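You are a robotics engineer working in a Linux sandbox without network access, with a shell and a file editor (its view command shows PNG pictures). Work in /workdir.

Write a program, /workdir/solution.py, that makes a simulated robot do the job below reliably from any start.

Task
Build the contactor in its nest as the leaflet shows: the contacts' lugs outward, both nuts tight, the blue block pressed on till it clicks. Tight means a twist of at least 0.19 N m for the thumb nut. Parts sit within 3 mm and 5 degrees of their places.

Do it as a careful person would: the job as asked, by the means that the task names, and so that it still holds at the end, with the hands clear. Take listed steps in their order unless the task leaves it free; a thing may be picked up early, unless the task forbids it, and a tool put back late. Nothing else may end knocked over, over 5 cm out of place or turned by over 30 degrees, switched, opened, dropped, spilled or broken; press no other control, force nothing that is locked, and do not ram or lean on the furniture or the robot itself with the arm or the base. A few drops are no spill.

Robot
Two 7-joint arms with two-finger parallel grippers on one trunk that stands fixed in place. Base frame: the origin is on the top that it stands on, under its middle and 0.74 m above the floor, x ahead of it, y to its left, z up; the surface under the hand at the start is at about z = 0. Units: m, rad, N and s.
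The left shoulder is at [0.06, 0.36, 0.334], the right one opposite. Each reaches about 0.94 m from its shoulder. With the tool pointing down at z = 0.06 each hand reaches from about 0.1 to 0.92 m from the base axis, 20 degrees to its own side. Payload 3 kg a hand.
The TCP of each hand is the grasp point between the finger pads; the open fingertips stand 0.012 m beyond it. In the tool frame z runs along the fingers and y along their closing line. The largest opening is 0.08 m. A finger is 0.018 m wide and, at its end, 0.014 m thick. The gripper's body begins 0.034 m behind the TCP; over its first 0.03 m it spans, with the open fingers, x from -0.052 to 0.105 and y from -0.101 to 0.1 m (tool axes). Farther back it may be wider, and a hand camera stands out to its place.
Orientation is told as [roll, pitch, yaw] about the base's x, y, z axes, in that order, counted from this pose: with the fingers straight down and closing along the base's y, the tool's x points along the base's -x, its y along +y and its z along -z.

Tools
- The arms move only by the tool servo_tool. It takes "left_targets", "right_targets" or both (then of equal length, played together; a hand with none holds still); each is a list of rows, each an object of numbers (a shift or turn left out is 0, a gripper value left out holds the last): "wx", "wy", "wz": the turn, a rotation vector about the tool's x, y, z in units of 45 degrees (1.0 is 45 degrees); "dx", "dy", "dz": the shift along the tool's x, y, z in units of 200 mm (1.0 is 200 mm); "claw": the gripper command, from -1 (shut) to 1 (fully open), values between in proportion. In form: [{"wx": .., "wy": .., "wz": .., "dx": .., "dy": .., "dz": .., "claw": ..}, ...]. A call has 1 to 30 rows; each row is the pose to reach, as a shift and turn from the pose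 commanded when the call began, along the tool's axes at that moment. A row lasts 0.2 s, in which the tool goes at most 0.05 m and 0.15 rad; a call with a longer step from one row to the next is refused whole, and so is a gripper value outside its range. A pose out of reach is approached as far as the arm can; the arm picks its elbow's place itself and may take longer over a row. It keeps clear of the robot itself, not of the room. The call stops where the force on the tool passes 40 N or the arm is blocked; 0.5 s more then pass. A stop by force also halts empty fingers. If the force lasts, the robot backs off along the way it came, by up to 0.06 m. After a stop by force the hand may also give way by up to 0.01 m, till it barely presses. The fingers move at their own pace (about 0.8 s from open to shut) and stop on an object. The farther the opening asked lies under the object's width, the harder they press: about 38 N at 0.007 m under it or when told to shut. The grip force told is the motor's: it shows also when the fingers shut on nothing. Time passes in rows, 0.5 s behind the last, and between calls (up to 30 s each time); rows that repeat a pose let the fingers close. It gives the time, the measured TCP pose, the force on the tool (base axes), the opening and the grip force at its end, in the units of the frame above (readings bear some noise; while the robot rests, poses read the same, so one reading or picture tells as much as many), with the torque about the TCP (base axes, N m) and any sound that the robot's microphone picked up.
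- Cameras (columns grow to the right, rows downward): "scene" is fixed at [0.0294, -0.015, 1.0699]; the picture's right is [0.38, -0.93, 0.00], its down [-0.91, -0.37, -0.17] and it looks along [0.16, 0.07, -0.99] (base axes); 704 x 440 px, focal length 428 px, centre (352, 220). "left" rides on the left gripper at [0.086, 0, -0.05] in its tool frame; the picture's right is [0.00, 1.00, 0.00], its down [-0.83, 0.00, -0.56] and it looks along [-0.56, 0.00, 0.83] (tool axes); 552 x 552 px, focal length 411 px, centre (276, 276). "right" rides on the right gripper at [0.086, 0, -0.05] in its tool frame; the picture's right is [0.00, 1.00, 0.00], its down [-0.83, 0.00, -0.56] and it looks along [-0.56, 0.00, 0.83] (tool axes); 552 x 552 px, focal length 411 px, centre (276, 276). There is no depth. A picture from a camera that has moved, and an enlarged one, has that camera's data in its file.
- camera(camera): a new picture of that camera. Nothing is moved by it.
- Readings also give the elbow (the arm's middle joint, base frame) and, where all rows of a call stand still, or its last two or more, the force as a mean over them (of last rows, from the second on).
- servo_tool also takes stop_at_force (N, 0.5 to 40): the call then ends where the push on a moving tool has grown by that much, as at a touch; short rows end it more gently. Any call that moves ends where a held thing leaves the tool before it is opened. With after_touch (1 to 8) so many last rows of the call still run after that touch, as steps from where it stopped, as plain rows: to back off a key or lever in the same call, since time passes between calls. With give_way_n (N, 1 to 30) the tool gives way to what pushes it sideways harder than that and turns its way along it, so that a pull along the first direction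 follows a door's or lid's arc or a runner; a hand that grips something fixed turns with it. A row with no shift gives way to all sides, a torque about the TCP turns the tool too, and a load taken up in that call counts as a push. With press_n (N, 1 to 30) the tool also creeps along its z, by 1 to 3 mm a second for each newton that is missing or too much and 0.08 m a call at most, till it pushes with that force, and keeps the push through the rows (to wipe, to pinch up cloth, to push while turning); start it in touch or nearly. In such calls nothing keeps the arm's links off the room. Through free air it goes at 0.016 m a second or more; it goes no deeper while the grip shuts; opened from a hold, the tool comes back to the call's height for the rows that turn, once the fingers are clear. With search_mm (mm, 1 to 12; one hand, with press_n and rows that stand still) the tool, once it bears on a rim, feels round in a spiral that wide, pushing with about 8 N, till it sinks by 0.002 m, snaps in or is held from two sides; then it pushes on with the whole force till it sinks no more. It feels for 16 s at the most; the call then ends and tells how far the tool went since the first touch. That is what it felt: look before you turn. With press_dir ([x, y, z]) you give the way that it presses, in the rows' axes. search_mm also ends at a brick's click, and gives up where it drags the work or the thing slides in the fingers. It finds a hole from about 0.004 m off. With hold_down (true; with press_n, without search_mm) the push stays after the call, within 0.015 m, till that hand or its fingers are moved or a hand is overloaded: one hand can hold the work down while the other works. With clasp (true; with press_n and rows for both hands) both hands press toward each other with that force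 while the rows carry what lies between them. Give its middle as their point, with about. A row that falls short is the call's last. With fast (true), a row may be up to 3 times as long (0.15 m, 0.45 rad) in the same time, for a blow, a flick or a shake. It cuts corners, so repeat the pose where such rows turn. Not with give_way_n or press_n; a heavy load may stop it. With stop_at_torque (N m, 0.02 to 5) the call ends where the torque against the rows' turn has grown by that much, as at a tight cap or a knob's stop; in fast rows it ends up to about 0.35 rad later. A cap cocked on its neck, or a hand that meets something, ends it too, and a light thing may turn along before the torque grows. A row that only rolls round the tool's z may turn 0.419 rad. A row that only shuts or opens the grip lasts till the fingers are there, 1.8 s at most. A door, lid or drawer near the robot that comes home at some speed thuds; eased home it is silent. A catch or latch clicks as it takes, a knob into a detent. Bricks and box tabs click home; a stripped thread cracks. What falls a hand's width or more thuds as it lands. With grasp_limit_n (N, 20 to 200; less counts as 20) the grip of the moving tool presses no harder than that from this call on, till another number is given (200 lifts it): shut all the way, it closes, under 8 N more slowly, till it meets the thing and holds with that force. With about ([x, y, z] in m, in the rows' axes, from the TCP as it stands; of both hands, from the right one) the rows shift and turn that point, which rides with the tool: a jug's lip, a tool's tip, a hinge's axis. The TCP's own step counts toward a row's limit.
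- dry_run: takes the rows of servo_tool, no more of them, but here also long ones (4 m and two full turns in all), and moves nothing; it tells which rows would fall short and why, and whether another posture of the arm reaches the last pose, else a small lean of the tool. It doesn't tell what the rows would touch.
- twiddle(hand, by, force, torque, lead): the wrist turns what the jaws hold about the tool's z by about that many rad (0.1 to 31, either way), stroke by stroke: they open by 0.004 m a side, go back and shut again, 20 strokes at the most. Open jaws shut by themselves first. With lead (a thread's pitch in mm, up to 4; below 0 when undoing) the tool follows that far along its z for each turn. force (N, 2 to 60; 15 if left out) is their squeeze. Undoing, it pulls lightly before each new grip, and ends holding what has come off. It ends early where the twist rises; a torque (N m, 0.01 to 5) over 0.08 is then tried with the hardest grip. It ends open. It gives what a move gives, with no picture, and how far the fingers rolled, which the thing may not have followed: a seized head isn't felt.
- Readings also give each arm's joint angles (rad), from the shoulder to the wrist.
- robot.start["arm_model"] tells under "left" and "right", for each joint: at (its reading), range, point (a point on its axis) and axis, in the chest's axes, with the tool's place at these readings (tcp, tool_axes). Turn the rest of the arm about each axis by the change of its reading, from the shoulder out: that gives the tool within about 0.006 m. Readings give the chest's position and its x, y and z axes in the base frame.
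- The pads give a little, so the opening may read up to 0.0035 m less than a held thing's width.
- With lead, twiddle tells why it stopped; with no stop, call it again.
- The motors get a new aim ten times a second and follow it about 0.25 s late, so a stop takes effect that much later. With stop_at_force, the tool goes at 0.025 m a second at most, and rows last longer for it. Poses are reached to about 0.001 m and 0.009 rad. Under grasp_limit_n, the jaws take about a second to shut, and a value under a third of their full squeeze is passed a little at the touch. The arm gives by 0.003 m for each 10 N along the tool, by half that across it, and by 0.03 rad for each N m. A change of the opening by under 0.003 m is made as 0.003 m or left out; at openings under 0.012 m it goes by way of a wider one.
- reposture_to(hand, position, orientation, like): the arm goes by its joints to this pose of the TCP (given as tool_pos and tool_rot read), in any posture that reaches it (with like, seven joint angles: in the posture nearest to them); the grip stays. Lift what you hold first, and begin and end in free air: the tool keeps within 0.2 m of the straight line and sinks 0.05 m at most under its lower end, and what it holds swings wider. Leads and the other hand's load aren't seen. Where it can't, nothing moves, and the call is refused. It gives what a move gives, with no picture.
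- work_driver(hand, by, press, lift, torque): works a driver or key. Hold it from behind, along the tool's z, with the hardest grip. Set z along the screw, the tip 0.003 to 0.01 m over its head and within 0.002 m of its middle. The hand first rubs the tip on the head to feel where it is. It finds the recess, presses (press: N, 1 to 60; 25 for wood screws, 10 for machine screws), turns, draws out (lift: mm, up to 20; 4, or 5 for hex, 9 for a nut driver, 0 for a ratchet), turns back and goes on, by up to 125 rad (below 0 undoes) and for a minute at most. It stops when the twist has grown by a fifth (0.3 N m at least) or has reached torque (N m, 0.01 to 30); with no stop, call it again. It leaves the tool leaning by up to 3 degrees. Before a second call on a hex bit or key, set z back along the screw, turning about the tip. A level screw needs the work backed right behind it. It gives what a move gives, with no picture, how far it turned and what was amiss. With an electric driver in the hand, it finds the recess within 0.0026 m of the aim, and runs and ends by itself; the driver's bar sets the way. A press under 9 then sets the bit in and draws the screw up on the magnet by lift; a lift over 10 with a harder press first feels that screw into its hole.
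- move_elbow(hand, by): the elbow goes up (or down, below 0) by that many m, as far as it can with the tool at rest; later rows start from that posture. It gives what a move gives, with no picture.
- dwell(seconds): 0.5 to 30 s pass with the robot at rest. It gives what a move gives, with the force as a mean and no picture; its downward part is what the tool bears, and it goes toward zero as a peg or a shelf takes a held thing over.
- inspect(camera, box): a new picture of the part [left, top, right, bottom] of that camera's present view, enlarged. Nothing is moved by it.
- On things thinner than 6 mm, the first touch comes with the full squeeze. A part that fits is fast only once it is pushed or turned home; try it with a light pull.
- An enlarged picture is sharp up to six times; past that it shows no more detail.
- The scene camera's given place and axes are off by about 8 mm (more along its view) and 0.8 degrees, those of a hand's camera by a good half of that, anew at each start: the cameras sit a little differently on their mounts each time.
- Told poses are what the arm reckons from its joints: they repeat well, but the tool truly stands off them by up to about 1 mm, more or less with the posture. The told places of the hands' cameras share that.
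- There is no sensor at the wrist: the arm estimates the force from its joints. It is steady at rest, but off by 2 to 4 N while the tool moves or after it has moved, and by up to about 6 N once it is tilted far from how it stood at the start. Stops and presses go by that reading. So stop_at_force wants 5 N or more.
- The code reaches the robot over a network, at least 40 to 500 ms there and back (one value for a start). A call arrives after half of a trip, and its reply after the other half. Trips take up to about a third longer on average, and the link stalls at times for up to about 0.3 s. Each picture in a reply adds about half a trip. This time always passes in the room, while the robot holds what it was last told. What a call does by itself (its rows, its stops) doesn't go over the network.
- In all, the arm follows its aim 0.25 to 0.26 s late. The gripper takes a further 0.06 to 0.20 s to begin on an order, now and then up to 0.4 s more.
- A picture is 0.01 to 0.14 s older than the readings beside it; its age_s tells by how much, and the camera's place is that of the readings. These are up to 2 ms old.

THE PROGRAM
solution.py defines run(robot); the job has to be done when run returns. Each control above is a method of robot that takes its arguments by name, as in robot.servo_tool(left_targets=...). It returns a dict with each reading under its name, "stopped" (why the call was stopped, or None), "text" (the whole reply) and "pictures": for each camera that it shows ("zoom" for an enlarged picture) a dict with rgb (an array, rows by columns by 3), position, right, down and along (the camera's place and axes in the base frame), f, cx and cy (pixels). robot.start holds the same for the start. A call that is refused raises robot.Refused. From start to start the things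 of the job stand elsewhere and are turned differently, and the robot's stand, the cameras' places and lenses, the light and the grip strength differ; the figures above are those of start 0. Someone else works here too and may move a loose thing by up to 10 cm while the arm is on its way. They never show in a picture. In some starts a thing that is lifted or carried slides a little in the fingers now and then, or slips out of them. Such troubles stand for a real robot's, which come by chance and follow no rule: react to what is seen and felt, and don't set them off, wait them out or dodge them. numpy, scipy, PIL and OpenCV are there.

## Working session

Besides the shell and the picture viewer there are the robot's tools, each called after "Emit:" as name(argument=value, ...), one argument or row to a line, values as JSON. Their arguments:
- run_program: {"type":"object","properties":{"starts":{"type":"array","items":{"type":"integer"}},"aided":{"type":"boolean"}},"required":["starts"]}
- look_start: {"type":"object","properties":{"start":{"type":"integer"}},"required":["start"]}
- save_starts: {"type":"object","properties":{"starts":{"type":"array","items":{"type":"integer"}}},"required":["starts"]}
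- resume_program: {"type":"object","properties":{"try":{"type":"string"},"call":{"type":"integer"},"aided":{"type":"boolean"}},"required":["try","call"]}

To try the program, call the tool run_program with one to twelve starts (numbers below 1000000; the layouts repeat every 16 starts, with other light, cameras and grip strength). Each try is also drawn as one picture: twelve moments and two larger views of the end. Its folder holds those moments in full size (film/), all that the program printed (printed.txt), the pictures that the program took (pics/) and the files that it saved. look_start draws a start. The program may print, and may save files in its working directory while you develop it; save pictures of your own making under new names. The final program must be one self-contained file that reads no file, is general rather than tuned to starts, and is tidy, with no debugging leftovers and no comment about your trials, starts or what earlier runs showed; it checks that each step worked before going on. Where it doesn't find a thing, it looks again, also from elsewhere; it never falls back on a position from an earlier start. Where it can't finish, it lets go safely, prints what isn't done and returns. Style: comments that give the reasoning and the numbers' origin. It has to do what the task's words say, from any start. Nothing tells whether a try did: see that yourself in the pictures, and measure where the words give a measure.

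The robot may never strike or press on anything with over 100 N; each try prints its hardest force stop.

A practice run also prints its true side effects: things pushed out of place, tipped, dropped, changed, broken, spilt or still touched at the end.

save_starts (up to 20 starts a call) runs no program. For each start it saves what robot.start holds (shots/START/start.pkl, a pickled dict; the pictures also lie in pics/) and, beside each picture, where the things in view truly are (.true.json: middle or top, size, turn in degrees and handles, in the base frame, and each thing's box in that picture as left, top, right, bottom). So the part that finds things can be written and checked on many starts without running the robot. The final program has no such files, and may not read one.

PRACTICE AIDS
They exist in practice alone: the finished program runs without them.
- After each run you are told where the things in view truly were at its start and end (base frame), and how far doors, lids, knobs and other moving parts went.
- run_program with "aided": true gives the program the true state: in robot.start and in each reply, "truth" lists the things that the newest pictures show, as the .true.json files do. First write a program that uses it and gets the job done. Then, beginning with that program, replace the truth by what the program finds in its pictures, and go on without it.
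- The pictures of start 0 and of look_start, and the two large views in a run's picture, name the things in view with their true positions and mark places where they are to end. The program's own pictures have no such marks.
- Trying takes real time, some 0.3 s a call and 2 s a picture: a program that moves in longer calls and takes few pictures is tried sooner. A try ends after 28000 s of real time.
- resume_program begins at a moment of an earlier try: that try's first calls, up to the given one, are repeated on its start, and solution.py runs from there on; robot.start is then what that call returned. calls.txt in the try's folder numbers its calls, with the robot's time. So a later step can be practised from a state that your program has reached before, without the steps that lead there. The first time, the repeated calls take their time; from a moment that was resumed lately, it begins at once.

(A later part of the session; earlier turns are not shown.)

```bash
cd /workdir && ls && ls src dev && wc -l src/* && cat src/90_job*
```

```text
__pycache__
build
dev
pics
runs
shots
solution.py
src
start0
view
dev:
build.sh
dimfit.py
e1.py
e10.py
e2.py
e3.py
e4.py
e5.py
e6.py
e7.py
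e8.py
e9.py
ed.py
h.py
lg.sh
models.py
mont.py
mount7.pkl
mount7b.pkl
opt.py
ov.py
rect.py
sheet.py
t.py
t_find.py
t_fore.py
t_gauge.py
t_held.py
t_near.py
t_plan.py
t_rest.py
t_rests.py
t_unmoved.py
tab.py
vlib.py
wrap.py
xlib.py

src:
10_geometry.py
20_models.py
25_shapes.py
30_vision.py
40_finding.py
50_arm.py
60_room.py
70_plan.py
80_bench.py
90_job.py
   97 src/10_geometry.py
  218 src/20_models.py
   51 src/25_shapes.py
  220 src/30_vision.py
  207 src/40_finding.py
  202 src/50_arm.py
   91 src/60_room.py
  176 src/70_plan.py
  181 src/80_bench.py
  454 src/90_job.py
 1897 total
# ---------------------------------------------------------------- planning

def hover(plan):
    """Where the hand waits over a part: the fingertips some 50 mm up, over any loose part."""
    hand = plan.part.T @ plan.grip.T
    return raised(hand, max(0.065, plan.part.top() + 0.025) - hand[2, 3])


def offer(plan):
    """Where the hand first holds a part over its target."""
    return raised(plan.target @ plan.grip.T, (25 if plan.drop is None else STEP_OF[plan.part.kind].clear) * MM)


def set_downs(relief, plan, spots):
    """The plan, completed with each of these spots that it has room for; each with its cost and the spot's number."""
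    yaw = yaw_of(plan.part.T @ plan.grip.T)
    for number, spot in enumerate(spots):
        target = spot @ plan.grip.leaves
        for cost, _ in picks(relief, plan.arm, target, [plan.grip]):
            yield cost + 0.3 * abs(wrap(yaw_of(target @ plan.grip.T) - yaw)), number, plan._replace(target=target, drop=None)


def load(kind, inside):
    return carry(inside, SHAPES[kind].points[::6])


class Planner(Bench):
    """Chooses which arm takes which part, how, and where to."""

    def __init__(self, robot):
        super().__init__(robot)
        self.failures = Counter()       # grips that went wrong, so that others are tried next
        self.shunned = []               # spots that turned out not to be bare

    def open_seats(self, step):
        seats = [self.frame.T @ flat(x * MM, y * MM, z * MM, yaw * DEG) for x, y, z, yaw in step.seats]
        taken = [part.seat[:3, 3] for part in self.placed if part.kind == step.kind]
        return [seat for seat in seats if all(norm(seat[:3, 3] - place) > 0.01 for place in taken)]

    def relief_for(self, step, others=()):
        """The bench as it will be when a step begins."""
        built = [Thing(earlier.kind, seat) for earlier in STEPS[:STEPS.index(step)] for seat in self.open_seats(earlier)]
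        return Relief([*self.fixed, *built, *others])

    def handicap(self, arm, grip):
        """Changing arms costs a little; a grip that has failed, more."""
        return 0.7 * arm.parked + 1.5 * self.failures[arm, grip.T.tobytes()]

    def reaches(self, arm, part, grip, relief):
        """Tries a grip on a part in a dry run."""
        self.clear_for(arm)
        there = relief.route(arm, arm.aim, hover(Plan(arm, part, grip)))
        return there and arm.can([*thinned(there), part.T @ grip.T])

    def workable(self, plan, relief):
        """Tries the whole of a plan in a dry run."""
        arm, grip = plan.arm, plan.grip
        self.clear_for(arm)
        there = relief.route(arm, arm.aim, hover(plan))
        over = there and relief.route(arm, hover(plan), offer(plan), load(plan.part.kind, inv(grip.T)))
        return over and arm.can([*thinned(there), plan.part.T @ grip.T, hover(plan), *thinned(over), plan.target @ grip.T])

    def choose(self, rated, relief, count=30):
        """The cheapest plan that its arm can carry out."""
        plans = cheapest(((cost + self.handicap(plan.arm, plan.grip), plan) for cost, plan in rated), count)
        for arm in dict.fromkeys(plan.arm for plan in plans):
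            for plan in plans:
                if plan.arm is arm and self.workable(plan, relief):
                    return plan
        return None

    def seating_plan(self, parts):
        """A plan that takes one of these parts straight to a seat."""
        relief, seats = self.relief(), self.open_seats(STEP_OF[parts[0].kind])
        return self.choose((pair for arm in self.arms for part in parts for pair in direct_plans(relief, arm, part, seats)),
                           relief)

    def fetch_plan(self, part, shunned=()):
        """A plan that sets a part down where it can be taken straight to its seat, or that turns a fallen one back."""
        step, relief = STEP_OF[part.kind], self.relief()
        rated = [(cost + self.handicap(arm, grip), (arm, grip)) for arm in self.arms
                 for cost, grip in picks(relief, arm, part.T, grips(part))]
        if not rated:
            return None
        others = [other for other in self.loose if other is not part]
        without, later, seats = Relief(self.fixed + others), self.relief_for(step, others), self.open_seats(step)
        spots = free_spots(without, part.kind, part.T[:3, 3], [*self.shunned, *shunned])

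        @lru_cache(None)
        def worth(number, rest):
            ahead = Thing(part.kind, spots[number] @ rests(part.kind)[rest].T)
            return min((cost for arm in self.arms for cost, _ in
                        (picks(without, arm, ahead.T, grips(ahead)) if rest else direct_plans(later, arm, ahead, seats))),
                       default=99)

        for arm, grip in cheapest(rated, 100):
            if self.reaches(arm, part, grip, relief):
                plans = ((cost + worth(number, grip.rest), plan)
                         for cost, number, plan in set_downs(without, Plan(arm, part, grip), spots))
                plan = self.choose(itertools.islice((pair for pair in plans if pair[0] < 99), 30), relief, 8)
                if plan:
                    return plan
        return None

    def unblocking_plan(self, part):
        """A plan that fetches away a neighbour which stands in the way of a good grip on a part."""
        alone = Relief([*self.fixed, part])
        neighbours = {other: Relief([other]) for other in self.loose
                      if other is not part and norm(other.T[:2, 3] - part.T[:2, 3]) < 0.3}
        rated = []
        for arm in self.arms:
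            for cost, grip in picks(alone, arm, part.T, grips(part)):
                blockers = [other for other, relief in neighbours.items()
                            if relief.tightness(arm, part.T @ grip.T, grip.opening) is None]
                rated += [(cost + len(blockers), (arm, grip, blockers))] * bool(blockers)
        # A leaning hand takes up to 0.25 m of room.
        return first(self.fetch_plan(other, [(part.T[:3, 3], 0.27)]) for arm, grip, blockers in cheapest(rated, 12)
                     if self.reaches(arm, part, grip, alone) for other in blockers)

    def hemmed_in(self, part):
        """Whether the growing contactor would take the room that a hand needs for this part."""
        step = STEP_OF[part.kind]
        if STEPS.index(step) <= 3 or norm(part.T[:2, 3] - self.frame.T[:2, 3]) > 0.22:
            return False
        later = self.relief_for(step, [part])
        return not any(any(picks(later, arm, part.T, grips(part, False))) for arm in self.arms)


# ----------------------------------------------------------------- the job

class Job(Planner):
    def __init__(self, robot):
        super().__init__(robot)
        self.plan = None        # the plan being carried out
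        self.inside = None      # its part's pose in the hand's frame, while it is held
        self.imprint = None     # how its edges showed when it was taken

    # -- taking and setting down

    def approach(self, plan):
        """Brings the open fingers round a part, after a look.  Gives False where it is not as the plan took it to be."""
        arm, part, grip = plan.arm, plan.part, plan.grip
        planned = part.T
        if not self.travel(arm, hover(plan), grip.opening):
            raise Trouble(f"no clear way to the {part.kind}")
        for _ in range(3):
            view = arm.look()
            self.note(view)
            if part in self.loose and part.kind in self.fallen:
                self.reconsider(view, part)
            hand = part.T @ grip.T
            if (part not in self.loose or norm(untwist(inv(planned) @ part.T) / spread(8, 8, 8, 8, 8, 8)) > 1
                    or self.relief().tightness(arm, hand, grip.opening) is None):
                return False
            goal = arm.corrected(arm.seen(view), hand)
            sideways = norm(goal[:2, 3] - arm.aim[:2, 3])
            arm.move([raised(goal, max(0.0, part.top() + 0.018 - hand[2, 3]))])
            if sideways < 3 * MM:
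                break
        stopped = arm.feel(goal, 4 * MM)
        if stopped and arm.aim[2, 3] - goal[2, 3] > 2 * MM:
            raise Trouble(f"the fingers met something over the {part.kind}")
        return True

    def grasp(self, plan):
        """Shuts the fingers, measures how the part lies in them, and lifts it."""
        arm, grip, kind = plan.arm, plan.grip, plan.part.kind
        arm.grip(0)
        if abs(arm.opening - grip.width + 1) > 4 or arm.opening < 1:
            raise Trouble(f"the fingers closed to {arm.opening:.1f} mm on the {kind}, not to {grip.width}")
        # The pads have squared the part up, and it still lies on the mat: the best time to measure it.
        view = arm.look()
        hand = arm.seen(view)
        ground = flat(*hand[:2, 3], 0, yaw_of(hand))
        planned = plan.part.T @ grip.T
        part = Thing(kind, ground @ inv(flat(*planned[:2, 3], 0, yaw_of(planned))) @ plan.part.T)
        poses = ground @ lattice(span(6, 1), span(2, 1), 0, 0, 0, 0) @ inv(ground) @ part.T
        sureness, part.T = best_fit(view, part, poses, part.freedom(1.5, 0.25, 2), self.assembly, 0.6)
        if sureness < 0.4:
            raise Trouble(f"the {kind} is not to be seen in the fingers")
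        self.inside, self.imprint = inv(hand) @ part.T, imprint_of(view, part, self.assembly)
        self.loose.remove(plan.part)
        arm.rise(0.04, 0.015)

    def gripping(self):
        return self.inside is not None and self.plan.arm.opening > max(1.0, self.plan.grip.width - 5)

    def held(self, view):
        """Measures how the part lies in the fingers now; gives it as a thing in that view."""
        hand, others = view.arm.seen(view), self.assembly
        part = Thing(self.plan.part.kind, hand @ self.inside, self.imprint)
        if not self.gripping():
            raise Trouble(f"the {part.kind} has slipped out of the fingers")
        if self.imprint is not None and len(view.visible(part, others)) > 0.4 * len(view.visible(part, ())):
            if follow(view, part, others) < 0.35:
                self.imprint = None
                raise Trouble(f"the {part.kind} has turned in the fingers")
            self.inside = inv(hand) @ part.T
        return part

    def bring(self, plan):
        if not self.travel(plan.arm, offer(plan), load=load(plan.part.kind, self.inside)):
            raise Trouble(f"no clear way with the {plan.part.kind}")

    def let_go(self, plan):
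        plan.arm.grip(release(plan.grip))
        self.inside = None
        plan.arm.rise(max(0.02, offer(plan)[2, 3] + 0.015 - plan.arm.aim[2, 3]), 0.015)

    def set_down(self, plan):
        """Sets the held part down on the mat, by touch."""
        arm, grip, relief = plan.arm, plan.grip, self.relief()
        self.bring(plan)
        view = arm.look()
        part = self.held(view)
        self.note(view, [part])
        landed = Thing(part.kind, plan.target @ inv(grip.leaves) @ rests(part.kind)[grip.rest].T)
        unknown = evidence(view, [*self.fixed, *self.loose, part])[silhouette(view, [landed]) > 0] > 0
        if self.relief().under(carry(landed.T, part.shape.points), 4).max() > 0 or unknown.sum() > 0.1 * unknown.size:
            self.shunned.append((landed.T[:3, 3], 0.07))
            raise Trouble(f"the spot for the {part.kind} is not bare")
        hand = plan.target @ inv(self.inside)
        if relief.tightness(arm, hand, release(grip)) is None:      # no room to make up for a slide in the fingers
            hand = plan.target @ grip.T
        goal = arm.corrected(arm.seen(view), hand)
        arm.feel(raised(goal, 6 * MM), 4 * MM) or arm.feel(raised(goal, -1.5 * MM))
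        self.let_go(plan)
        self.loose.append(landed)
        self.note(arm.look())

    # -- building in

    def seat_of(self, plan):
        """The plan's seat, shifted with the part that bears it."""
        bases = [part for part in self.placed if part.kind == STEP_OF[plan.part.kind].base]
        if not bases:
            return plan.target
        base = min(bases, key=lambda part: norm(part.T[:3, 3] - plan.target[:3, 3]))
        return flat(*base.T[:3, 3], yaw_of(base.T)) @ inv(base.seat) @ plan.target

    def compare(self, plan):
        """Looks; gives the hand's pose, and the pose that would seat its part."""
        view = plan.arm.look()
        self.register(view, [Thing(plan.part.kind, plan.arm.seen(view) @ self.inside)])
        self.held(view)
        if tilt_of(self.inside) > 10 * DEG:     # the fingers would no longer fit in beside the seat
            raise Trouble(f"the {plan.part.kind} hangs askew in the fingers")
        return plan.arm.seen(view), self.seat_of(plan) @ inv(self.inside)

    def line_up(self, plan, heights, shift):
        """Comes down over the seat by stages, correcting at each; gives the aim that will seat the part."""
        arm = plan.arm
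        for height in heights:
            now, wanted = self.compare(plan)
            wanted = wanted @ flat(x=shift)
            goal = arm.corrected(now, wanted)
            off, askew = norm((wanted @ self.inside - now @ self.inside)[:2, 3]), norm(untwist(inv(now) @ wanted)[3:])
            if now[2, 3] - wanted[2, 3] < heights[-1] + 1.5 * MM and off < 0.75 * MM and askew < 0.7 * DEG:
                break
            across = [raised(goal, arm.aim[2, 3] - goal[2, 3])] * bool(off > 2 * MM)
            arm.move([*across, raised(goal, height)], stride=0.01)
        return goal

    def insert(self, plan):
        """Lowers the held part onto its seat, till it is there by touch and by sight."""
        arm, step = plan.arm, STEP_OF[plan.part.kind]
        over = (step.entry + 2.5) * MM
        # A nut rests on the first turn of the thread, 4.5 mm up; the block on its catch, 1 mm up.
        enough = {"nut": 7, "block": 2.5}.get(step.kind, 1.5) * MM + plan.drop
        # The camera is least sure along its own view, so later tries are shifted that way.
        for attempt, shift in enumerate((0, 0, 1, -1)):
            goal = self.line_up(plan, [over + 5 * MM] * (attempt == 0) + [over] * 4, shift * MM)
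            arm.feel(raised(goal, plan.drop or -1 * MM))
            now, wanted = self.compare(plan)
            left = (now @ self.inside - wanted @ self.inside)[2, 3]
            if left < enough:
                return
            arm.rise(over - left, 5 * MM)
        raise Trouble(f"the {step.kind} stops {left / MM:.0f} mm over its seat")

    def sitting(self, plan, heights=span(2, 1.5)):
        """Looks at a part that was let go at its seat; gives the view, the part and its support."""
        view = plan.arm.look()
        part = Thing(plan.part.kind, self.seat_of(plan))
        self.register(view, [Thing(part.kind, part.T)])
        poses = part.T @ lattice(span(1, 1.2), span(1, 1.2), heights, 0, 0, 0)
        freedom = spread(1, 1, 1, 1.5, 1.5, 2 * bool(PERIODS[part.kind]))
        sureness, part.T = best_fit(view, part, poses, freedom, self.assembly, 0.6, 3)
        return view, part, sureness

    def centre_on_nut(self, plan):
        """Sets the open fingers level with the nut again, and round its axis; gives its height over the seat."""
        arm = plan.arm
        view, nut, sureness = self.sitting(plan, np.arange(0, 7.0))
        if sureness < 0.4:
            raise Trouble("the nut is not to be seen on its stud")
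        hand = arm.seen(view)
        arm.move([arm.corrected(hand, flat(*nut.T[:2, 3], nut.T[2, 3] + plan.grip.T[2, 3], yaw_of(hand)))])
        return nut.T[2, 3] - plan.target[2, 3]

    def tighten(self, plan):
        """Runs the nut down its stud with a light twist, and then tightens it."""
        arm, off_centre, self.inside = plan.arm, abs(self.inside[0, 3]), None
        if off_centre > 1.5 * MM:
            arm.grip(plan.grip.opening)
            self.centre_on_nut(plan)
        for _ in range(7):      # the thread takes 35 rad, and a call ends after some 16
            bound = arm.screw(31, 0.08)
            down = self.centre_on_nut(plan) < 2 * MM
            if bound and down:
                break
            if bound:           # it has caught askew
                arm.screw(-4, 0.3)
        else:
            raise Trouble("the nut does not run down its stud")
        # 0.19 N m is asked.  The pads slip near 0.39, so a weak grip may have to do with less than 0.3.
        if not any(arm.screw(2, torque) for torque in (0.3, 0.3, 0.27, 0.24)):
            raise Trouble("the nut does not get tight")

    def press(self, plan):
        for force in (20, 30, None):
            if any(word in sound for sound in plan.arm.sounds for word in ("snap", "click")):
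                return
            if force:
                plan.arm.push(force)
        raise Trouble("the block does not click")

    def check(self, plan):
        """Books a part that was let go, if it is seen to sit within the 3 mm and 5 degrees allowed."""
        for attempt in range(2):
            _, part, sureness = self.sitting(plan)
            off = untwist(inv(plan.target) @ part.T)
            if sureness > 0.35 and (abs(off) < spread(3, 3, 3, 5, 5, 5)).all():
                part.seat = plan.target
                self.placed.append(part)
                return
            self.travel(plan.arm, viewpoint(plan.target[:3, 3], yaw_of(plan.arm.aim) + 0.6, 0.18, -15 * DEG))
        raise Trouble(f"the {part.kind} does not sit in its place")

    def build_in(self, plan):
        self.bring(plan)
        plan.arm.sounds.clear()
        self.insert(plan)
        if plan.part.kind == "nut":
            self.tighten(plan)
        if plan.part.kind == "block":
            self.press(plan)
        self.let_go(plan)
        self.check(plan)

    # -- the order of work

    def carry_out(self, plan):
        self.plan = plan
        if self.approach(plan):
            self.grasp(plan)
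            (self.set_down if plan.drop is None else self.build_in)(plan)
        else:
            self.failures[plan.arm, plan.grip.T.tobytes()] += 0.3
        self.plan = None

    def put_back(self):
        """Sets the held part down on the nearest free spot."""
        arm, kind, relief = self.plan.arm, self.plan.part.kind, self.relief()
        spots = free_spots(relief, kind, arm.aim[:3, 3], self.shunned)
        for plan in cheapest((cost, plan) for cost, _, plan in itertools.islice(set_downs(relief, self.plan, spots), 60)):
            way = relief.route(arm, arm.aim, offer(plan), load(kind, self.inside))
            if way and arm.can([*thinned(way), plan.target @ plan.grip.T]):
                return self.set_down(plan)
        raise Trouble(f"there is no spot to set the {kind} down")

    def recover(self):
        """Frees the hand after a setback, and finds the part again."""
        plan, arm = self.plan, self.plan.arm
        self.failures[arm, plan.grip.T.tobytes()] += 1
        if not self.gripping():
            self.inside = None
            arm.grip(max(arm.opening, release(plan.grip)))
        x, y, height = arm.aim[:3, 3].tolist()
        over_frame = norm((x, y) - self.frame.T[:2, 3]) < 0.1
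        arm.rise(max(0.0, (0.17 if over_frame else 0.07) - height), 0.01)
        if self.gripping():
            self.put_back()
        else:
            self.fallen.add(plan.part.kind)
            self.loose = [part for part in self.loose if part is not plan.part]
            self.note(arm.look())
            self.search([plan.part.kind], [(max(x, 0.16), y, 0.35), *STATIONS])
        self.plan = None

    def next_plan(self, step):
        """The next thing to do toward a step: to build a part in, to fetch one nearer, or to make room."""
        for arm in self.arms:
            if abs(arm.read("joint angles")[2]) > 1.3:      # the elbow has drifted aside
                self.park(arm)
        if not self.placed:
            plan = first(self.fetch_plan(part) for part in self.loose if self.hemmed_in(part))
            if plan:
                return plan
        if not any(part.kind == step.kind for part in self.loose):
            self.fallen.add(step.kind)
            self.search([step.kind])
        parts = [part for part in self.loose if part.kind == step.kind]
        if not parts:
            raise Trouble(f"no {step.kind} is to be seen on the mat")
        plan = self.seating_plan(parts) or first(map(self.fetch_plan, parts)) or first(map(self.unblocking_plan, parts))
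        if not plan:
            raise Trouble(f"no {step.kind} can be taken from where it lies")
        return plan

    def add_part(self, step):
        """Works till one more part of this step sits."""
        count, setbacks = len(self.placed), 0
        for _ in range(40):
            try:
                self.recover() if self.plan else self.carry_out(self.next_plan(step))
            except Trouble as trouble:
                print("Setback:", trouble)
                setbacks += 1
            if len(self.placed) > count:
                return
            if setbacks > 7:
                break
        raise Trouble(f"no further {step.kind} could be built in")

    def work(self):
        if not self.frame:
            self.take_stock()
        for step in STEPS:
            while self.open_seats(step):
                self.add_part(step)

    def withdraw(self):
        """Leaves nothing in the fingers, and takes both hands clear."""
        if self.plan:
            with suppress(Trouble):
                self.recover()
        if self.gripping():     # it found no free spot: the part is lowered till it rests, where the hand is
            with suppress(Trouble):
                self.plan.arm.feel(raised(self.plan.arm.aim, -self.plan.arm.aim[2, 3]), 5 * MM)
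                self.plan.arm.grip(release(self.plan.grip))
        for arm in self.arms:
            with suppress(Trouble):
                self.park(arm)


def run(robot):
    job = Job(robot)
    try:
        job.work()
        print("The contactor is built.")
    except Trouble as trouble:
        print(f"Not finished: {trouble}.  Not built in:", ", ".join(f"{n} x {kind}" for kind, n in job.wanted().items()))
    job.withdraw()
```

```bash
cd /workdir && cat src/50_arm* && cat dev/wrap.py dev/lg.sh dev/build.sh
```

```text
# -------------------------------------------------------------------- arms
# The hand's frame is the tool's, turned over so that z points up the hand.  An
# upright hand is then flat(x, y, z, yaw), and yaw tells where its camera is.

CAMERA = pose((0.086, 0, 0.05), turn(y=34.28 * DEG) @ np.array([[0, -1, 0], [-1, 0, 0], [0, 0, -1]]))
ROW_UNITS = np.array([0.2, -0.2, -0.2, 45 * DEG, -45 * DEG, -45 * DEG])
WIDE = 80
# The force reading is off by up to 4 N in motion, so a lighter touch would be a false alarm.
TOUCH = 6
# The arms' feet and the camera's post, as x, y and the radius within which dry runs let no part of a hand come.
PILLARS = np.array([(0.06, 0.36, 0.097), (0.06, -0.36, 0.097), (0, 0, 0.024)])
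BULK = skin(palm_model()[:7] + finger_model(30), 30)


@lru_cache(None)
def finger_shape(opening):
    """What the fingers hide in a picture; a little bulkier than they are."""
    return Shape(finger_model(opening, 1.5), 50)


def between(start, goal, stride=0.047, swing=0.14):
    """Poses on the straight way to goal, no farther apart than a row may go."""
    step = untwist(inv(start) @ goal)
    count = max(1, int(np.ceil(max(norm(step[:3]) / stride, norm(step[3:]) / swing))))
    return [start @ twist(step * (i + 1) / count) for i in range(count)]


def off_pillars(poses, points):
    """For each pose, how far these points of the hand keep from the pillars."""
    places = points @ poses[:, :2, :3].transpose(0, 2, 1) + poses[:, None, :2, 3]
    return (norm(places[:, :, None] - PILLARS[:, :2], axis=3) - PILLARS[:, 2]).min((1, 2))


class Arm:
    def __init__(self, robot, hand):
        self.robot, self.hand, self.side = robot, hand, 1 if hand == "left" else -1
        self.reply = robot.start
        self.shoulder = np.add(robot.start["chest position"], robot.start["arm_model"][hand]["point"][1])
        self.aim = self.told()          # the pose last commanded, from which rows count
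        self.mount = np.eye(4)          # how the camera truly sits, against how it is told to
        self.slack = np.eye(4)          # what the last look at the frame said the told pose is off by
        # High over its own side: out of the other arm's way, and of its camera's.
        self.home = flat(0.4, 0.38 * self.side, 0.68, np.pi)
        self.parked = False
        self.sounds = []

    def read(self, name):
        return self.reply[f"{self.hand}_{name}"]

    def told(self):
        axes = Rotation.from_euler("xyz", self.read("tool_rot")).as_matrix() @ turn(z=np.pi)
        return pose(self.read("tool_pos"), axes)

    @property
    def opening(self):
        return self.read("opening") / MM

    def steps(self, poses):
        """Shifts and turns from the present aim; a turn counts on past half a circle, as the robot takes it."""
        steps = [np.zeros(6)]
        for T in poses:
            step = untwist(inv(self.aim) @ T)
            other = np.r_[step[:3], step[3:] - 2 * np.pi * unit(step[3:])]
            steps.append(min(step, other, key=lambda choice: norm(choice - steps[-1])))
        return np.array(steps)

    def rows(self, poses, opening=None):
        claw = {} if opening is None else {"claw": float(np.clip(2 * opening / WIDE - 1, -1, 1))}
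        return {f"{self.hand}_targets": [dict(zip(("dx", "dy", "dz", "wx", "wy", "wz"), step.tolist()), **claw)
                                         for step in self.steps(poses)[1:] / ROW_UNITS]}

    def call(self, tool, **arguments):
        try:
            self.reply = getattr(self.robot, tool)(**arguments)
        except self.robot.Refused as refusal:
            raise Trouble(f"the {self.hand} arm refused {tool}: {refusal}") from refusal

    def servo(self, poses, opening=None, **options):
        """Plays rows; gives why they were stopped, or None."""
        self.call("servo_tool", **self.rows(poses, opening), **options)
        self.parked = False
        self.sounds.append(str(self.reply.get("heard")))
        stopped, short = self.reply["stopped"], "out of reach" in self.reply["text"]
        self.aim = self.told() if stopped or short else poses[-1]
        return stopped or ("it fell short" if short and self.misses(poses[-1]) else None)

    def misses(self, T):
        miss = untwist(inv(T) @ self.told())
        return norm(miss[:3]) > 5 * MM or norm(miss[3:]) > 3 * DEG

    def move(self, waypoints, opening=None, stride=0.047):
        poses = [T for a, b in zip([self.aim, *waypoints], waypoints) for T in between(a, b, stride)]
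        poses.append(poses[-1])         # a row to settle in, as a picture often follows
        while poses:
            fitting = norm(np.diff(self.steps(poses[:30])[:, 3:], axis=0), axis=1) < 0.149
            count = int(np.cumprod(fitting).sum())
            stopped, poses = self.servo(poses[:count], opening), poses[count:]
            if stopped:
                raise Trouble(f"the {self.hand} arm stopped on its way: {stopped}")
        if self.misses(self.aim):       # it lags where a joint has far to go
            self.servo([self.aim] * 5)

    def rise(self, height, stride=0.047):
        """Goes up; where the robot itself is in the way, up and away from it."""
        place = self.aim[:2, 3]
        away = unit(place - min(PILLARS[:, :2], key=lambda pillar: norm(place - pillar)))
        goals = [flat(*drift * away, height) @ self.aim for drift in (0, 0.012, 0.025, 0.05)]
        near = off_pillars(self.aim[None], BULK)[0] < 0.08
        self.move([next((goal for goal in goals if near and self.can(between(self.aim, goal, 0.02))), goals[0])], stride=stride)

    def feel(self, goal, stride=1.6 * MM, force=TOUCH):
        """Goes slowly to goal; gives why it stopped before, or None."""
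        poses = between(self.aim, goal, stride, 0.04)
        for first in range(0, len(poses), 30):
            stopped = self.servo(poses[first:first + 30], stop_at_force=force)
            if stopped:
                return stopped
        return None

    def corrected(self, now, wanted):
        """The aim that takes the hand from where it is seen to where it is wanted.

        The motors' aims lie on a grid of 1 mm and half a degree, so only whole steps tell truly.
        """
        shift = np.round((wanted[:3, 3] - now[:3, 3]) / MM) * MM
        swing = np.round(untwist(wanted @ inv(now))[3:] / (0.5 * DEG)) * 0.5 * DEG
        return pose(self.aim[:3, 3] + shift, turn(*swing) @ self.aim[:3, :3])

    def grip(self, opening):
        self.servo([self.aim], opening)

    def push(self, force):
        """Presses down, and eases off again by as much as the arm gave: 0.3 mm for each newton."""
        resting = self.read("wrist_force")[2]
        self.servo([self.aim] * 15, press_n=force)
        self.aim = self.told()
        self.servo([raised(self.aim, max(0.0, self.read("wrist_force")[2] - resting) * 0.3 * MM)] * 3)
        self.aim = self.told()

    def screw(self, angle, torque):
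        """Turns a nut on an M5 stud (pitch 0.8 mm); says whether the twist rose to this torque."""
        self.call("twiddle", hand=self.hand, by=angle, force=15, torque=torque, lead=np.copysign(0.8, angle))
        self.aim = self.told()
        return "rose to the torque" in str(self.reply["stopped"])

    def can(self, poses):
        """Asks the robot whether the arm can follow these poses without meeting its limits or itself."""
        try:
            return f"{self.hand} hand would fall short" not in self.robot.dry_run(**self.rows(poses))
        except self.robot.Refused:
            return False

    def unwind(self):
        """At home the arm takes its plain posture again, so that its elbow cannot drift from job to job."""
        self.call("reposture_to", hand=self.hand, position=self.home[:3, 3].tolist(), orientation=[0, 0, 0],
                  like=[-0.03, -0.45, 0, 1.6, 0, 1.99, -0.05])
        self.aim, self.parked = self.told(), True

    def view(self, picture):
        view = View(picture, self.mount)
        view.arm = self
        view.fingers = [Thing("fingers", self.seen(view), shape=finger_shape(round(self.opening)))]
        return view

    def seen(self, view):
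        """The hand's pose in a view; the camera's pose is told more steadily than the tool's."""
        return view.T @ inv(CAMERA @ self.mount)

    def look(self):
        return self.view(self.robot.camera(camera=self.hand)["pictures"][self.hand])

    def look_closely(self):
        """The whole view at twice the size, put together from its enlarged quarters."""
        tiles = [[self.robot.inspect(camera=self.hand, box=[x, y, x + 276, y + 276])["pictures"]["zoom"]
                  for x in (0, 276)] for y in (0, 276)]
        return self.view({**tiles[0][0], "rgb": np.vstack([np.hstack([tile["rgb"] for tile in row]) for row in tiles])})

    def wrists(self, poses):
        """Where the wrist joint is for these poses, and the last joint's angle from the middle of its range."""
        ahead, up, place = poses[:, :3, 0], poses[:, :3, 2], poses[:, :3, 3]
        inward = unit(np.cross(up, np.cross(self.shoulder - place, up)))
        roll = self.side * np.arctan2((np.cross(inward, ahead) * up).sum(1), (inward * ahead).sum(1))
        return place + 0.207 * up + 0.088 * inward, wrap(roll + 0.785)

    def undersides(self, poses):
        """Points 70 mm under the middle of the wrist and of the forearm, which bulges some 80 mm to its side."""
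        wrists = self.wrists(poses)[0]
        upward = unit(self.shoulder + (0, 0, 0.35) - wrists)
        across = unit(np.cross(poses[:, :3, 2], wrists - poses[:, :3, 3]))
        return np.array([wrists + a * across + b * upward for a in span(2, 0.04) for b in (0, 0.06, 0.12)]) - (0, 0, 0.07)

    def strain(self, poses):
        """How near each pose is to the arm's limits, or to the robot itself: 0 is easy, 1 is the limit.

        By the arm's model the wrist is 0.19 to 0.72 m from the shoulder, and rolls 2.86 rad either way.
        """
        poses = np.array(poses)
        wrists, roll = self.wrists(poses)
        stretch = abs(norm(wrists - self.shoulder, axis=1) - 0.456) / 0.25
        return np.max([stretch, abs(roll) / 2.75, 1 - off_pillars(poses, BULK) / 0.2], axis=0)




# ======================= DEV WRAPPER (not part of the final program) =======================
import pickle, time, traceback, os, sys
DEV = dict(resume=None, stop=None)
class Proxy:
    def __init__(s, r): s._r = r; s.n = 0; s.start = r.start; s.Refused = r.Refused; s.pics = 2
    def __getattr__(s, k):
        f = getattr(s._r, k)
        def g(**kw):
            s.n += 1
            r = f(**kw)
            if k in ('camera', 'inspect'): s.pics += 1
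            if r.get('stopped'): LOG(f'   [{k} stopped: {r["stopped"][:90]}]')
            for key in r:
                if 'sound' in key.lower() or 'hear' in key.lower(): LOG('   [sound]', key, r[key])
            if k == 'servo_tool' and 'out of reach' in r['text']: LOG('   [reach]', [l for l in r['text'].splitlines() if 'out of reach' in l][0][40:200])
            if k == 'dry_run':
                bad = [v for kk, v in r.items() if 'fall short' in kk]
                if bad: LOG('   [dry]', str(bad[0])[:95])
            return r
        return g
P = None; _log = None; REC = []
def LOG(*a):
    _log.write(f'{P.n:4d} ' + ' '.join(str(x) for x in a) + '\n'); _log.flush()
_print = print
def print(*a):
    _print(*a); LOG('>>', *a)
def f6(T): return ' '.join(f'{v:.1f}' for v in untwist(T) / spread(1, 1, 1, 1, 1, 1))
def p3(T): return f'({T[0,3]*1e3:.0f},{T[1,3]*1e3:.0f},{T[2,3]*1e3:.0f}) {yaw_of(T)/DEG:.0f}d' + (f' tilt {tilt_of(T)/DEG:.0f}' if tilt_of(T) > 0.03 else '')
def hook(cls, name, after=None, before=None):
    f = getattr(cls, name)
    def g(self, *a, **k):
        if before: before(self, *a, **k)
        r = f(self, *a, **k)
        if after: after(self, r, *a, **k)
        return r
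    setattr(cls, name, g)
def rec(job, view, extra=(), tag=''):
    REC.append(dict(call=view.call, pic=view.pic, hand=view.arm.hand, T=view.T, tag=tag, opening=view.arm.opening, fingers=view.fingers[0].T,
                    things=[(t.kind, t.T) for t in [*extra, *job.fixed, *job.loose]], n=len(extra)))
def _v(arm, view, *a): view.call = P.n; view.pic = P.pics
hook(Arm, 'view', _v)
hook(Bench, 'gauge', lambda j, r, arm: LOG('gauge', arm.hand, f6(arm.mount), 'frame', f6(j.frame.T), 'nest', f6(inv(j.frame.T) @ j.nest.T)))
hook(Bench, 'take_stock', lambda j, r: LOG('stock', 'leaflet', p3(j.leaflet.T), 'missing', dict(j.missing()), len(j.loose), [(t.kind, p3(t.T)) for t in j.loose]))
def _n0(j, view, *a): j._before = list(j.loose)
def _n1(j, r, view, *a):
    for t in j._before:
        if t not in j.loose: LOG('   gone', t.kind, p3(t.T), 'pic', view.pic)
    for t in j.loose:
        if t not in j._before: LOG('   new', t.kind, p3(t.T), 'rest', t.rest(), 'pic', view.pic)
    rec(j, view, tag='note')
hook(Bench, 'note', _n1, _n0)
_imp = imprint_of
def imprint_of(view, part, others):
    LOG('   took', f6(inv(view.arm.seen(view)) @ part.T @ JOB.plan.grip.T), 'z %.1f sup %.2f open %.1f pic %d' % (part.T[2, 3] * 1e3, support(view, part, others), view.arm.opening, view.pic)); rec(JOB, view, [part], 'held')
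    return _imp(view, part, others)
def _held(j, part, view):
    LOG('   held', f6(j.inside @ j.plan.grip.T), 'sup %.2f open %.1f pic %d' % (support(view, part, j.assembly), view.arm.opening, view.pic)); rec(j, view, [part], 'held')
hook(Job, 'held', _held)
hook(Bench, 'register', lambda j, r, view, held=(): (rec(j, view, held, 'reg'), setattr(j, '_sup', support(view, j.frame, [*j.assembly, *held]))))
hook(Job, 'compare', lambda j, r, plan: LOG('      off', f6(inv(r[1] @ j.inside) @ r[0] @ j.inside), 'frame sup %.2f' % j._sup, 'F', plan.arm.read('wrist_force')))
hook(Job, 'approach', before=lambda j, p: LOG('PICK', p.part.kind, p.arm.hand, p3(p.part.T), 'w', p.grip.width, 'hand', p3(p.part.T @ p.grip.T), '->',
     p3(inv(j.frame.T) @ p.target) if p.drop is not None else 'MAT ' + p3(p.target), 'drop', p.drop, 'rest', p.part.rest(), p.grip.rest))
def checkpoint(j, *a):
    if j.plan: return
    state = dict(arms=[{k: v for k, v in a.__dict__.items() if k != 'robot'} for a in j.arms], 
                 **{k: [{kk: vv for kk, vv in t.__dict__.items() if kk != 'shape'} for t in (getattr(j, k) if k in ('loose', 'placed') else [getattr(j, k)])] for k in ('frame', 'nest', 'leaflet', 'loose', 'placed')})
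    for a in state['arms']: a['reply'] = {k: v for k, v in a['reply'].items() if k != 'pictures'}
    os.makedirs('state', exist_ok=True); pickle.dump(state, open(f'state/{P.n}.pkl', 'wb')); LOG('checkpoint', 'cpu %.0f' % time.process_time())
    if DEV['stop'] and DEV['stop'](j): raise SystemExit
hook(Job, 'next_plan', before=checkpoint)
hook(Job, 'sitting', lambda j, r, plan, *a: (LOG('   SITS', plan.part.kind, f6(inv(plan.target) @ r[1].T), 'sup %.2f pic %d' % (r[2], r[0].pic)), rec(j, r[0], [r[1]], 'sits')))
hook(Arm, 'servo', lambda a, r, poses, *k, **kw: (r == 'it fell short' or not r and a.misses(a.aim)) and LOG('   short', f6(inv(poses[-1]) @ a.told()), 'at', p3(a.told()), a.read('joint angles')))
hook(Job, 'recover', before=lambda j: LOG('RECOVER at', p3(j.plan.arm.aim), 'gripping', j.gripping()))
hook(Bench, 'reconsider', lambda j, r, view, part: LOG('   reconsider', part.kind, 'rest', part.rest(), 'pic', view.pic))
hook(Arm, 'screw', lambda a, r, *k: LOG('   screw', k, r, a.reply.get('fingers rolled'), 'z %.1f' % (a.aim[2, 3] * 1e3)))
def restore(j, state):
    for a, d in zip(j.arms, state['arms']): a.__dict__.update(d)
    def thing(d):
        t = Thing(d['kind'], d['T']); t.__dict__.update(d); return t
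    for k in ('frame', 'nest', 'leaflet'): setattr(j, k, thing(state[k][0]))
    for k in ('loose', 'placed'): setattr(j, k, [thing(d) for d in state[k]])
def run(robot):
    global P, _log, JOB
    P = Proxy(robot); _log = open('dev.log', 'w'); t0 = time.time()
    if DEV['resume']:
        P.start = pickle.load(open('/workdir/shots/0/start.pkl', 'rb'))
    job = JOB = Job(P)
    if DEV['resume']: restore(job, pickle.load(open(DEV['resume'], 'rb')))
    try:
        try: job.work(); print('BUILT')
        except Trouble as t: print('NOT FINISHED', t)
        job.withdraw()
    except SystemExit: pass
    except Exception: print(''.join(l for l in traceback.format_exc().splitlines(True)[-14:] if '~~' not in l and 'f(self' not in l and ', in g' not in l))
    pickle.dump(REC, open('rec.pkl', 'wb')); LOG('END real %.0f cpu %.0f' % (time.time() - t0, time.process_time()))
#!/bin/bash
# lg.sh RUN [pattern to drop]: compact dev log
f=/workdir/runs/$1/dev.log
grep -v "${2:-checkpoint}" $f | grep -v '^ *File\|^    [a-z(]\|^$' | sed 's/\[servo_tool stopped: stopped in row \([0-9]*\) ([a-z]* hand): the force on the tool changed.*/[touch \1]/; s/  */ /g' | cut -c1-${W:-170}
#!/bin/bash
# usage: build.sh [extra dev file appended]
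cd /workdir
cat src/*.py > build/core.py
cat build/core.py "$@" > solution.py
python3 -m py_compile solution.py && wc -l solution.py
```

```bash
cd /workdir && for s in 1 4 5 7; do echo == $s; grep -n "screw\|SITS nut\|twiddle\|>>\|PICK nut" runs/024_start$s/dev.log | sed -n '1,200p' | awk '/PICK nut/{f=1} f' | head -32 | cut -c1-210; done
```

```text
== 1
266: 604 PICK nut left (253,-194,0) -0d w 24.4 hand (253,-194,18) 40d -> (-58,-0,108) -80d drop 0.0 rest 0 0
279: 624    screw (31, 0.08) False 18.5 z 126.1
280: 625    SITS nut -0.0 -0.3 2.8 0.1 -0.3 -0.0 sup 0.88 pic 176
281: 627    screw (31, 0.08) False 15.708 z 126.6
282: 628    SITS nut -0.1 -0.7 0.9 -0.1 -0.2 -0.0 sup 0.92 pic 177
283: 630    [twiddle stopped: the twist at the wrist rose to the torque asked for]
284: 630    screw (31, 0.08) True 3.403 z 126.7
285: 631    SITS nut -0.1 -1.3 -1.7 0.2 -0.6 0.0 sup 0.95 pic 178
286: 633    screw (2, 0.3) False 2.007 z 126.7
287: 634    screw (2, 0.3) False 2.007 z 126.7
288: 635    screw (2, 0.27) False 2.007 z 126.8
289: 636    [twiddle stopped: the twist at the wrist rose to the torque asked for]
290: 636    screw (2, 0.24) True 0.035 z 126.8
291: 639    SITS nut -0.3 0.1 -0.5 0.6 -0.1 0.0 sup 0.95 pic 179
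293: 644 PICK nut left (278,-259,0) -0d w 24.4 hand (278,-259,18) 20d -> (58,-0,108) -80d drop 0.0 rest 0 0
321: 676    screw (31, 0.08) False 13.98 z 128.5
322: 677    SITS nut 0.0 1.2 -0.6 -0.0 -0.5 0.0 sup 0.91 pic 193
323: 679    screw (31, 0.08) False 12.566 z 128.8
324: 680    SITS nut 0.2 1.1 -2.1 -0.1 -0.6 -0.0 sup 0.91 pic 194
325: 682    [twiddle stopped: the twist at the wrist rose to the torque asked for]
326: 682    screw (31, 0.08) True 10.838 z 126.4
327: 683    SITS nut -0.1 -0.0 1.0 0.5 -0.4 -0.0 sup 0.94 pic 195
328: 685    screw (2, 0.3) False 2.007 z 126.2
329: 686    screw (2, 0.3) False 2.007 z 126.0
330: 687    screw (2, 0.27) False 2.007 z 125.7
331: 688    screw (2, 0.24) False 2.007 z 125.3
332: 688 >> Setback: the nut does not get tight
335: 854 >> Setback: no nut is to be seen on the mat
337: 932 >> Setback: no nut is to be seen on the mat
339:1010 >> Setback: no nut is to be seen on the mat
341:1088 >> Setback: no nut is to be seen on the mat
343:1166 >> Setback: no nut is to be seen on the mat
== 4
230: 538 PICK nut left (385,-227,0) -0d w 24.4 hand (385,-227,18) 20d -> (-58,0,108) -100d drop 0.0 rest 0 0
241: 558    screw (31, 0.08) False 17.802 z 127.6
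242: 559    SITS nut -0.2 -0.4 2.7 0.2 -0.1 -0.0 sup 0.94 pic 168
243: 561    screw (31, 0.08) False 15.708 z 126.4
244: 562    SITS nut -0.3 -0.7 0.9 -0.1 -0.4 -0.0 sup 0.92 pic 169
245: 564    [twiddle stopped: the twist at the wrist rose to the torque asked for]
246: 564    screw (31, 0.08) True 3.648 z 126.5
247: 565    SITS nut -0.1 -0.3 0.4 0.1 -0.2 0.0 sup 0.96 pic 170
248: 567    screw (2, 0.3) False 2.007 z 126.7
249: 568    screw (2, 0.3) False 2.007 z 126.5
250: 569    screw (2, 0.27) False 2.007 z 126.4
251: 570    screw (2, 0.24) False 2.007 z 126.3
252: 570 >> Setback: the nut does not get tight
286: 691 PICK nut left (85,-199,0) 0d w 24.4 hand (86,-197,20) 80d tilt 15 -> MAT (220,-120,0) 0d drop None rest 0 0
293: 710 PICK nut left (220,-121,0) -0d w 24.4 hand (220,-121,18) 60d -> (-58,0,108) -100d drop 0.0 rest 0 0
322: 742 >> Setback: the nut stops 14 mm over its seat
327: 753 PICK nut left (380,-61,0) -0d w 24.4 hand (380,-61,18) 80d -> (-58,0,108) -100d drop 0.0 rest 0 0
362: 791 >> Setback: the nut stops 14 mm over its seat
367: 802 PICK nut left (300,-101,0) -0d w 24.4 hand (300,-101,18) 100d -> (-58,0,108) -100d drop 0.0 rest 0 0
406: 845 >> Setback: the nut stops 11 mm over its seat
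411: 856 PICK nut left (320,-101,0) -0d w 24.4 hand (320,-101,18) 40d -> (-58,-0,108) -100d drop 0.0 rest 0 0
446: 894 >> Setback: the nut stops 14 mm over its seat
451: 905 PICK nut left (320,-80,0) 0d w 24.4 hand (320,-80,18) 120d -> (-58,-0,108) -100d drop 0.0 rest 0 0
484: 941 >> Setback: the nut stops 13 mm over its seat
489: 952 PICK nut left (341,-80,0) 0d w 24.4 hand (341,-80,18) 140d -> (-58,0,108) -100d drop 0.0 rest 0 0
524: 991 >> Setback: the nut stops 12 mm over its seat
529:1002 PICK nut left (340,-79,0) 0d w 24.4 hand (340,-79,18) -40d -> (-58,-0,108) -60d drop 0.0 rest 0 0
562:1039 >> Setback: the nut stops 14 mm over its seat
563:1039 >> NOT FINISHED no further nut could be built in
== 5
304: 727 PICK nut left (408,-320,0) -0d w 24.4 hand (408,-320,18) 180d -> (58,0,108) -120d drop 0.0 rest 0 0
329: 751    screw (31, 0.08) False 20.42 z 129.9
330: 752    SITS nut 0.2 -0.2 2.9 -0.0 0.4 0.0 sup 0.92 pic 200
331: 754    screw (31, 0.08) False 12.584 z 127.7
332: 755    SITS nut 0.3 -0.3 1.4 -0.1 0.4 0.0 sup 0.91 pic 201
333: 757    [twiddle stopped: the twist at the wrist rose to the torque asked for]
334: 757    screw (31, 0.08) True 4.573 z 126.2
335: 758    SITS nut 0.8 0.3 1.1 0.5 -0.3 -0.0 sup 0.96 pic 202
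336: 760    screw (2, 0.3) False 2.007 z 127.4
337: 761    screw (2, 0.3) False 2.007 z 127.8
338: 762    screw (2, 0.27) False 2.007 z 128.3
339: 763    screw (2, 0.24) False 2.007 z 128.7
340: 763 >> Setback: the nut does not get tight
344: 862 PICK nut right (230,-508,0) -0d w 24.4 hand (233,-510,21) 140d tilt 30 -> MAT (320,-40,0) 30d drop None rest 0 0
351: 885 PICK nut left (320,-41,0) 30d w 24.4 hand (320,-41,18) 50d -> (58,-0,108) -60d drop 0.0 rest 0 0
383: 921 >> Setback: the nut stops 15 mm over its seat
388: 932 PICK nut left (340,-40,0) 30d w 24.4 hand (340,-40,18) 70d -> (58,0,108) -60d drop 0.0 rest 0 0
421: 968 >> Setback: the nut stops 14 mm over its seat
426: 979 PICK nut left (340,-60,0) 30d w 24.4 hand (340,-60,18) 30d -> (58,0,108) -60d drop 0.0 rest 0 0
459:1015 >> Setback: the nut stops 14 mm over its seat
464:1026 PICK nut left (340,-40,0) 30d w 24.4 hand (340,-40,18) 90d -> (58,0,108) -60d drop 0.0 rest 0 0
495:1060 >> Setback: the nut stops 14 mm over its seat
500:1071 PICK nut left (340,-40,0) 30d w 24.4 hand (340,-40,18) 10d -> (58,0,108) -60d drop 0.0 rest 0 0
529:1103 >> Setback: the nut stops 15 mm over its seat
534:1114 PICK nut left (279,-0,0) 30d w 24.4 hand (279,-0,18) 110d -> (58,0,108) -80d drop 0.0 rest 0 0
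565:1148 >> Setback: the nut stops 14 mm over its seat
570:1159 PICK nut left (340,-40,0) 30d w 24.4 hand (340,-40,18) -170d -> (58,-0,108) -100d drop 0.0 rest 0 0
601:1193 >> Setback: the nut stops 14 mm over its seat
602:1193 >> NOT FINISHED no further nut could be built in
== 7
280: 598 PICK nut right (395,-75,-0) -0d w 24.4 hand (395,-75,18) -80d -> (58,-0,108) -80d drop 0.0 rest 0 0
283: 608 >> Setback: the right arm stopped on its way: stopped in row 4 (right hand): the held thing left the tool; the commanded pose is now the measured one
287: 612 PICK nut right (393,-74,0) -0d w 24.4 hand (393,-74,18) -60d -> (58,-0,108) -100d drop 0.0 rest 0 0
321: 650 >> Setback: the nut hangs askew in the fingers
326: 661 PICK nut right (340,221,0) 0d w 24.4 hand (340,221,18) -40d -> (58,0,108) -100d drop 0.0 rest 0 0
342: 684    screw (31, 0.08) False 18.5 z 126.5
343: 685    SITS nut 0.1 0.4 3.6 0.7 0.8 0.0 sup 0.94 pic 207
344: 687    screw (31, 0.08) False 12.584 z 126.1
345: 688    SITS nut -0.2 0.2 2.1 0.7 0.8 0.0 sup 0.96 pic 208
346: 690    [twiddle stopped: the twist at the wrist rose to the torque asked for]
347: 690    screw (31, 0.08) True 6.37 z 124.5
348: 691    SITS nut 0.8 -0.8 0.9 0.0 -0.2 -0.0 sup 0.91 pic 209
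349: 693    screw (2, 0.3) False 2.007 z 125.1
350: 694    screw (2, 0.3) False 2.007 z 125.3
351: 695    screw (2, 0.27) False 2.007 z 125.1
352: 696    [twiddle stopped: the twist at the wrist rose to the torque asked for]
353: 696    screw (2, 0.24) True 0.75 z 125.1
354: 699    SITS nut 0.5 1.0 -0.7 0.7 -0.2 -0.0 sup 0.96 pic 210
356: 704 PICK nut left (213,-102,-0) -0d w 24.4 hand (213,-102,18) 20d -> (-58,-0,108) -80d drop 0.0 rest 0 0
368: 722    screw (31, 0.08) False 11.17 z 128.5
369: 723    SITS nut -0.3 -1.0 3.9 -0.5 -0.1 0.0 sup 0.91 pic 217
370: 725    screw (31, 0.08) False 7.278 z 129.5
371: 726    SITS nut -0.1 -0.6 2.5 0.4 -0.6 0.0 sup 0.98 pic 218
372: 728    screw (31, 0.08) False 18.5 z 127.6
373: 729    SITS nut -0.6 -0.8 0.3 -0.3 -0.5 -0.0 sup 0.92 pic 219
374: 731    [twiddle stopped: the twist at the wrist rose to the torque asked for]
375: 731    screw (31, 0.08) True 0.838 z 125.9
376: 732    SITS nut -0.2 -0.4 0.3 0.3 -0.4 0.0 sup 0.99 pic 220
377: 734    screw (2, 0.3) False 2.007 z 126.7
378: 735    screw (2, 0.3) False 2.007 z 127.0
379: 736    screw (2, 0.27) False 2.007 z 127.3
380: 737    screw (2, 0.24) False 2.007 z 128.5
```

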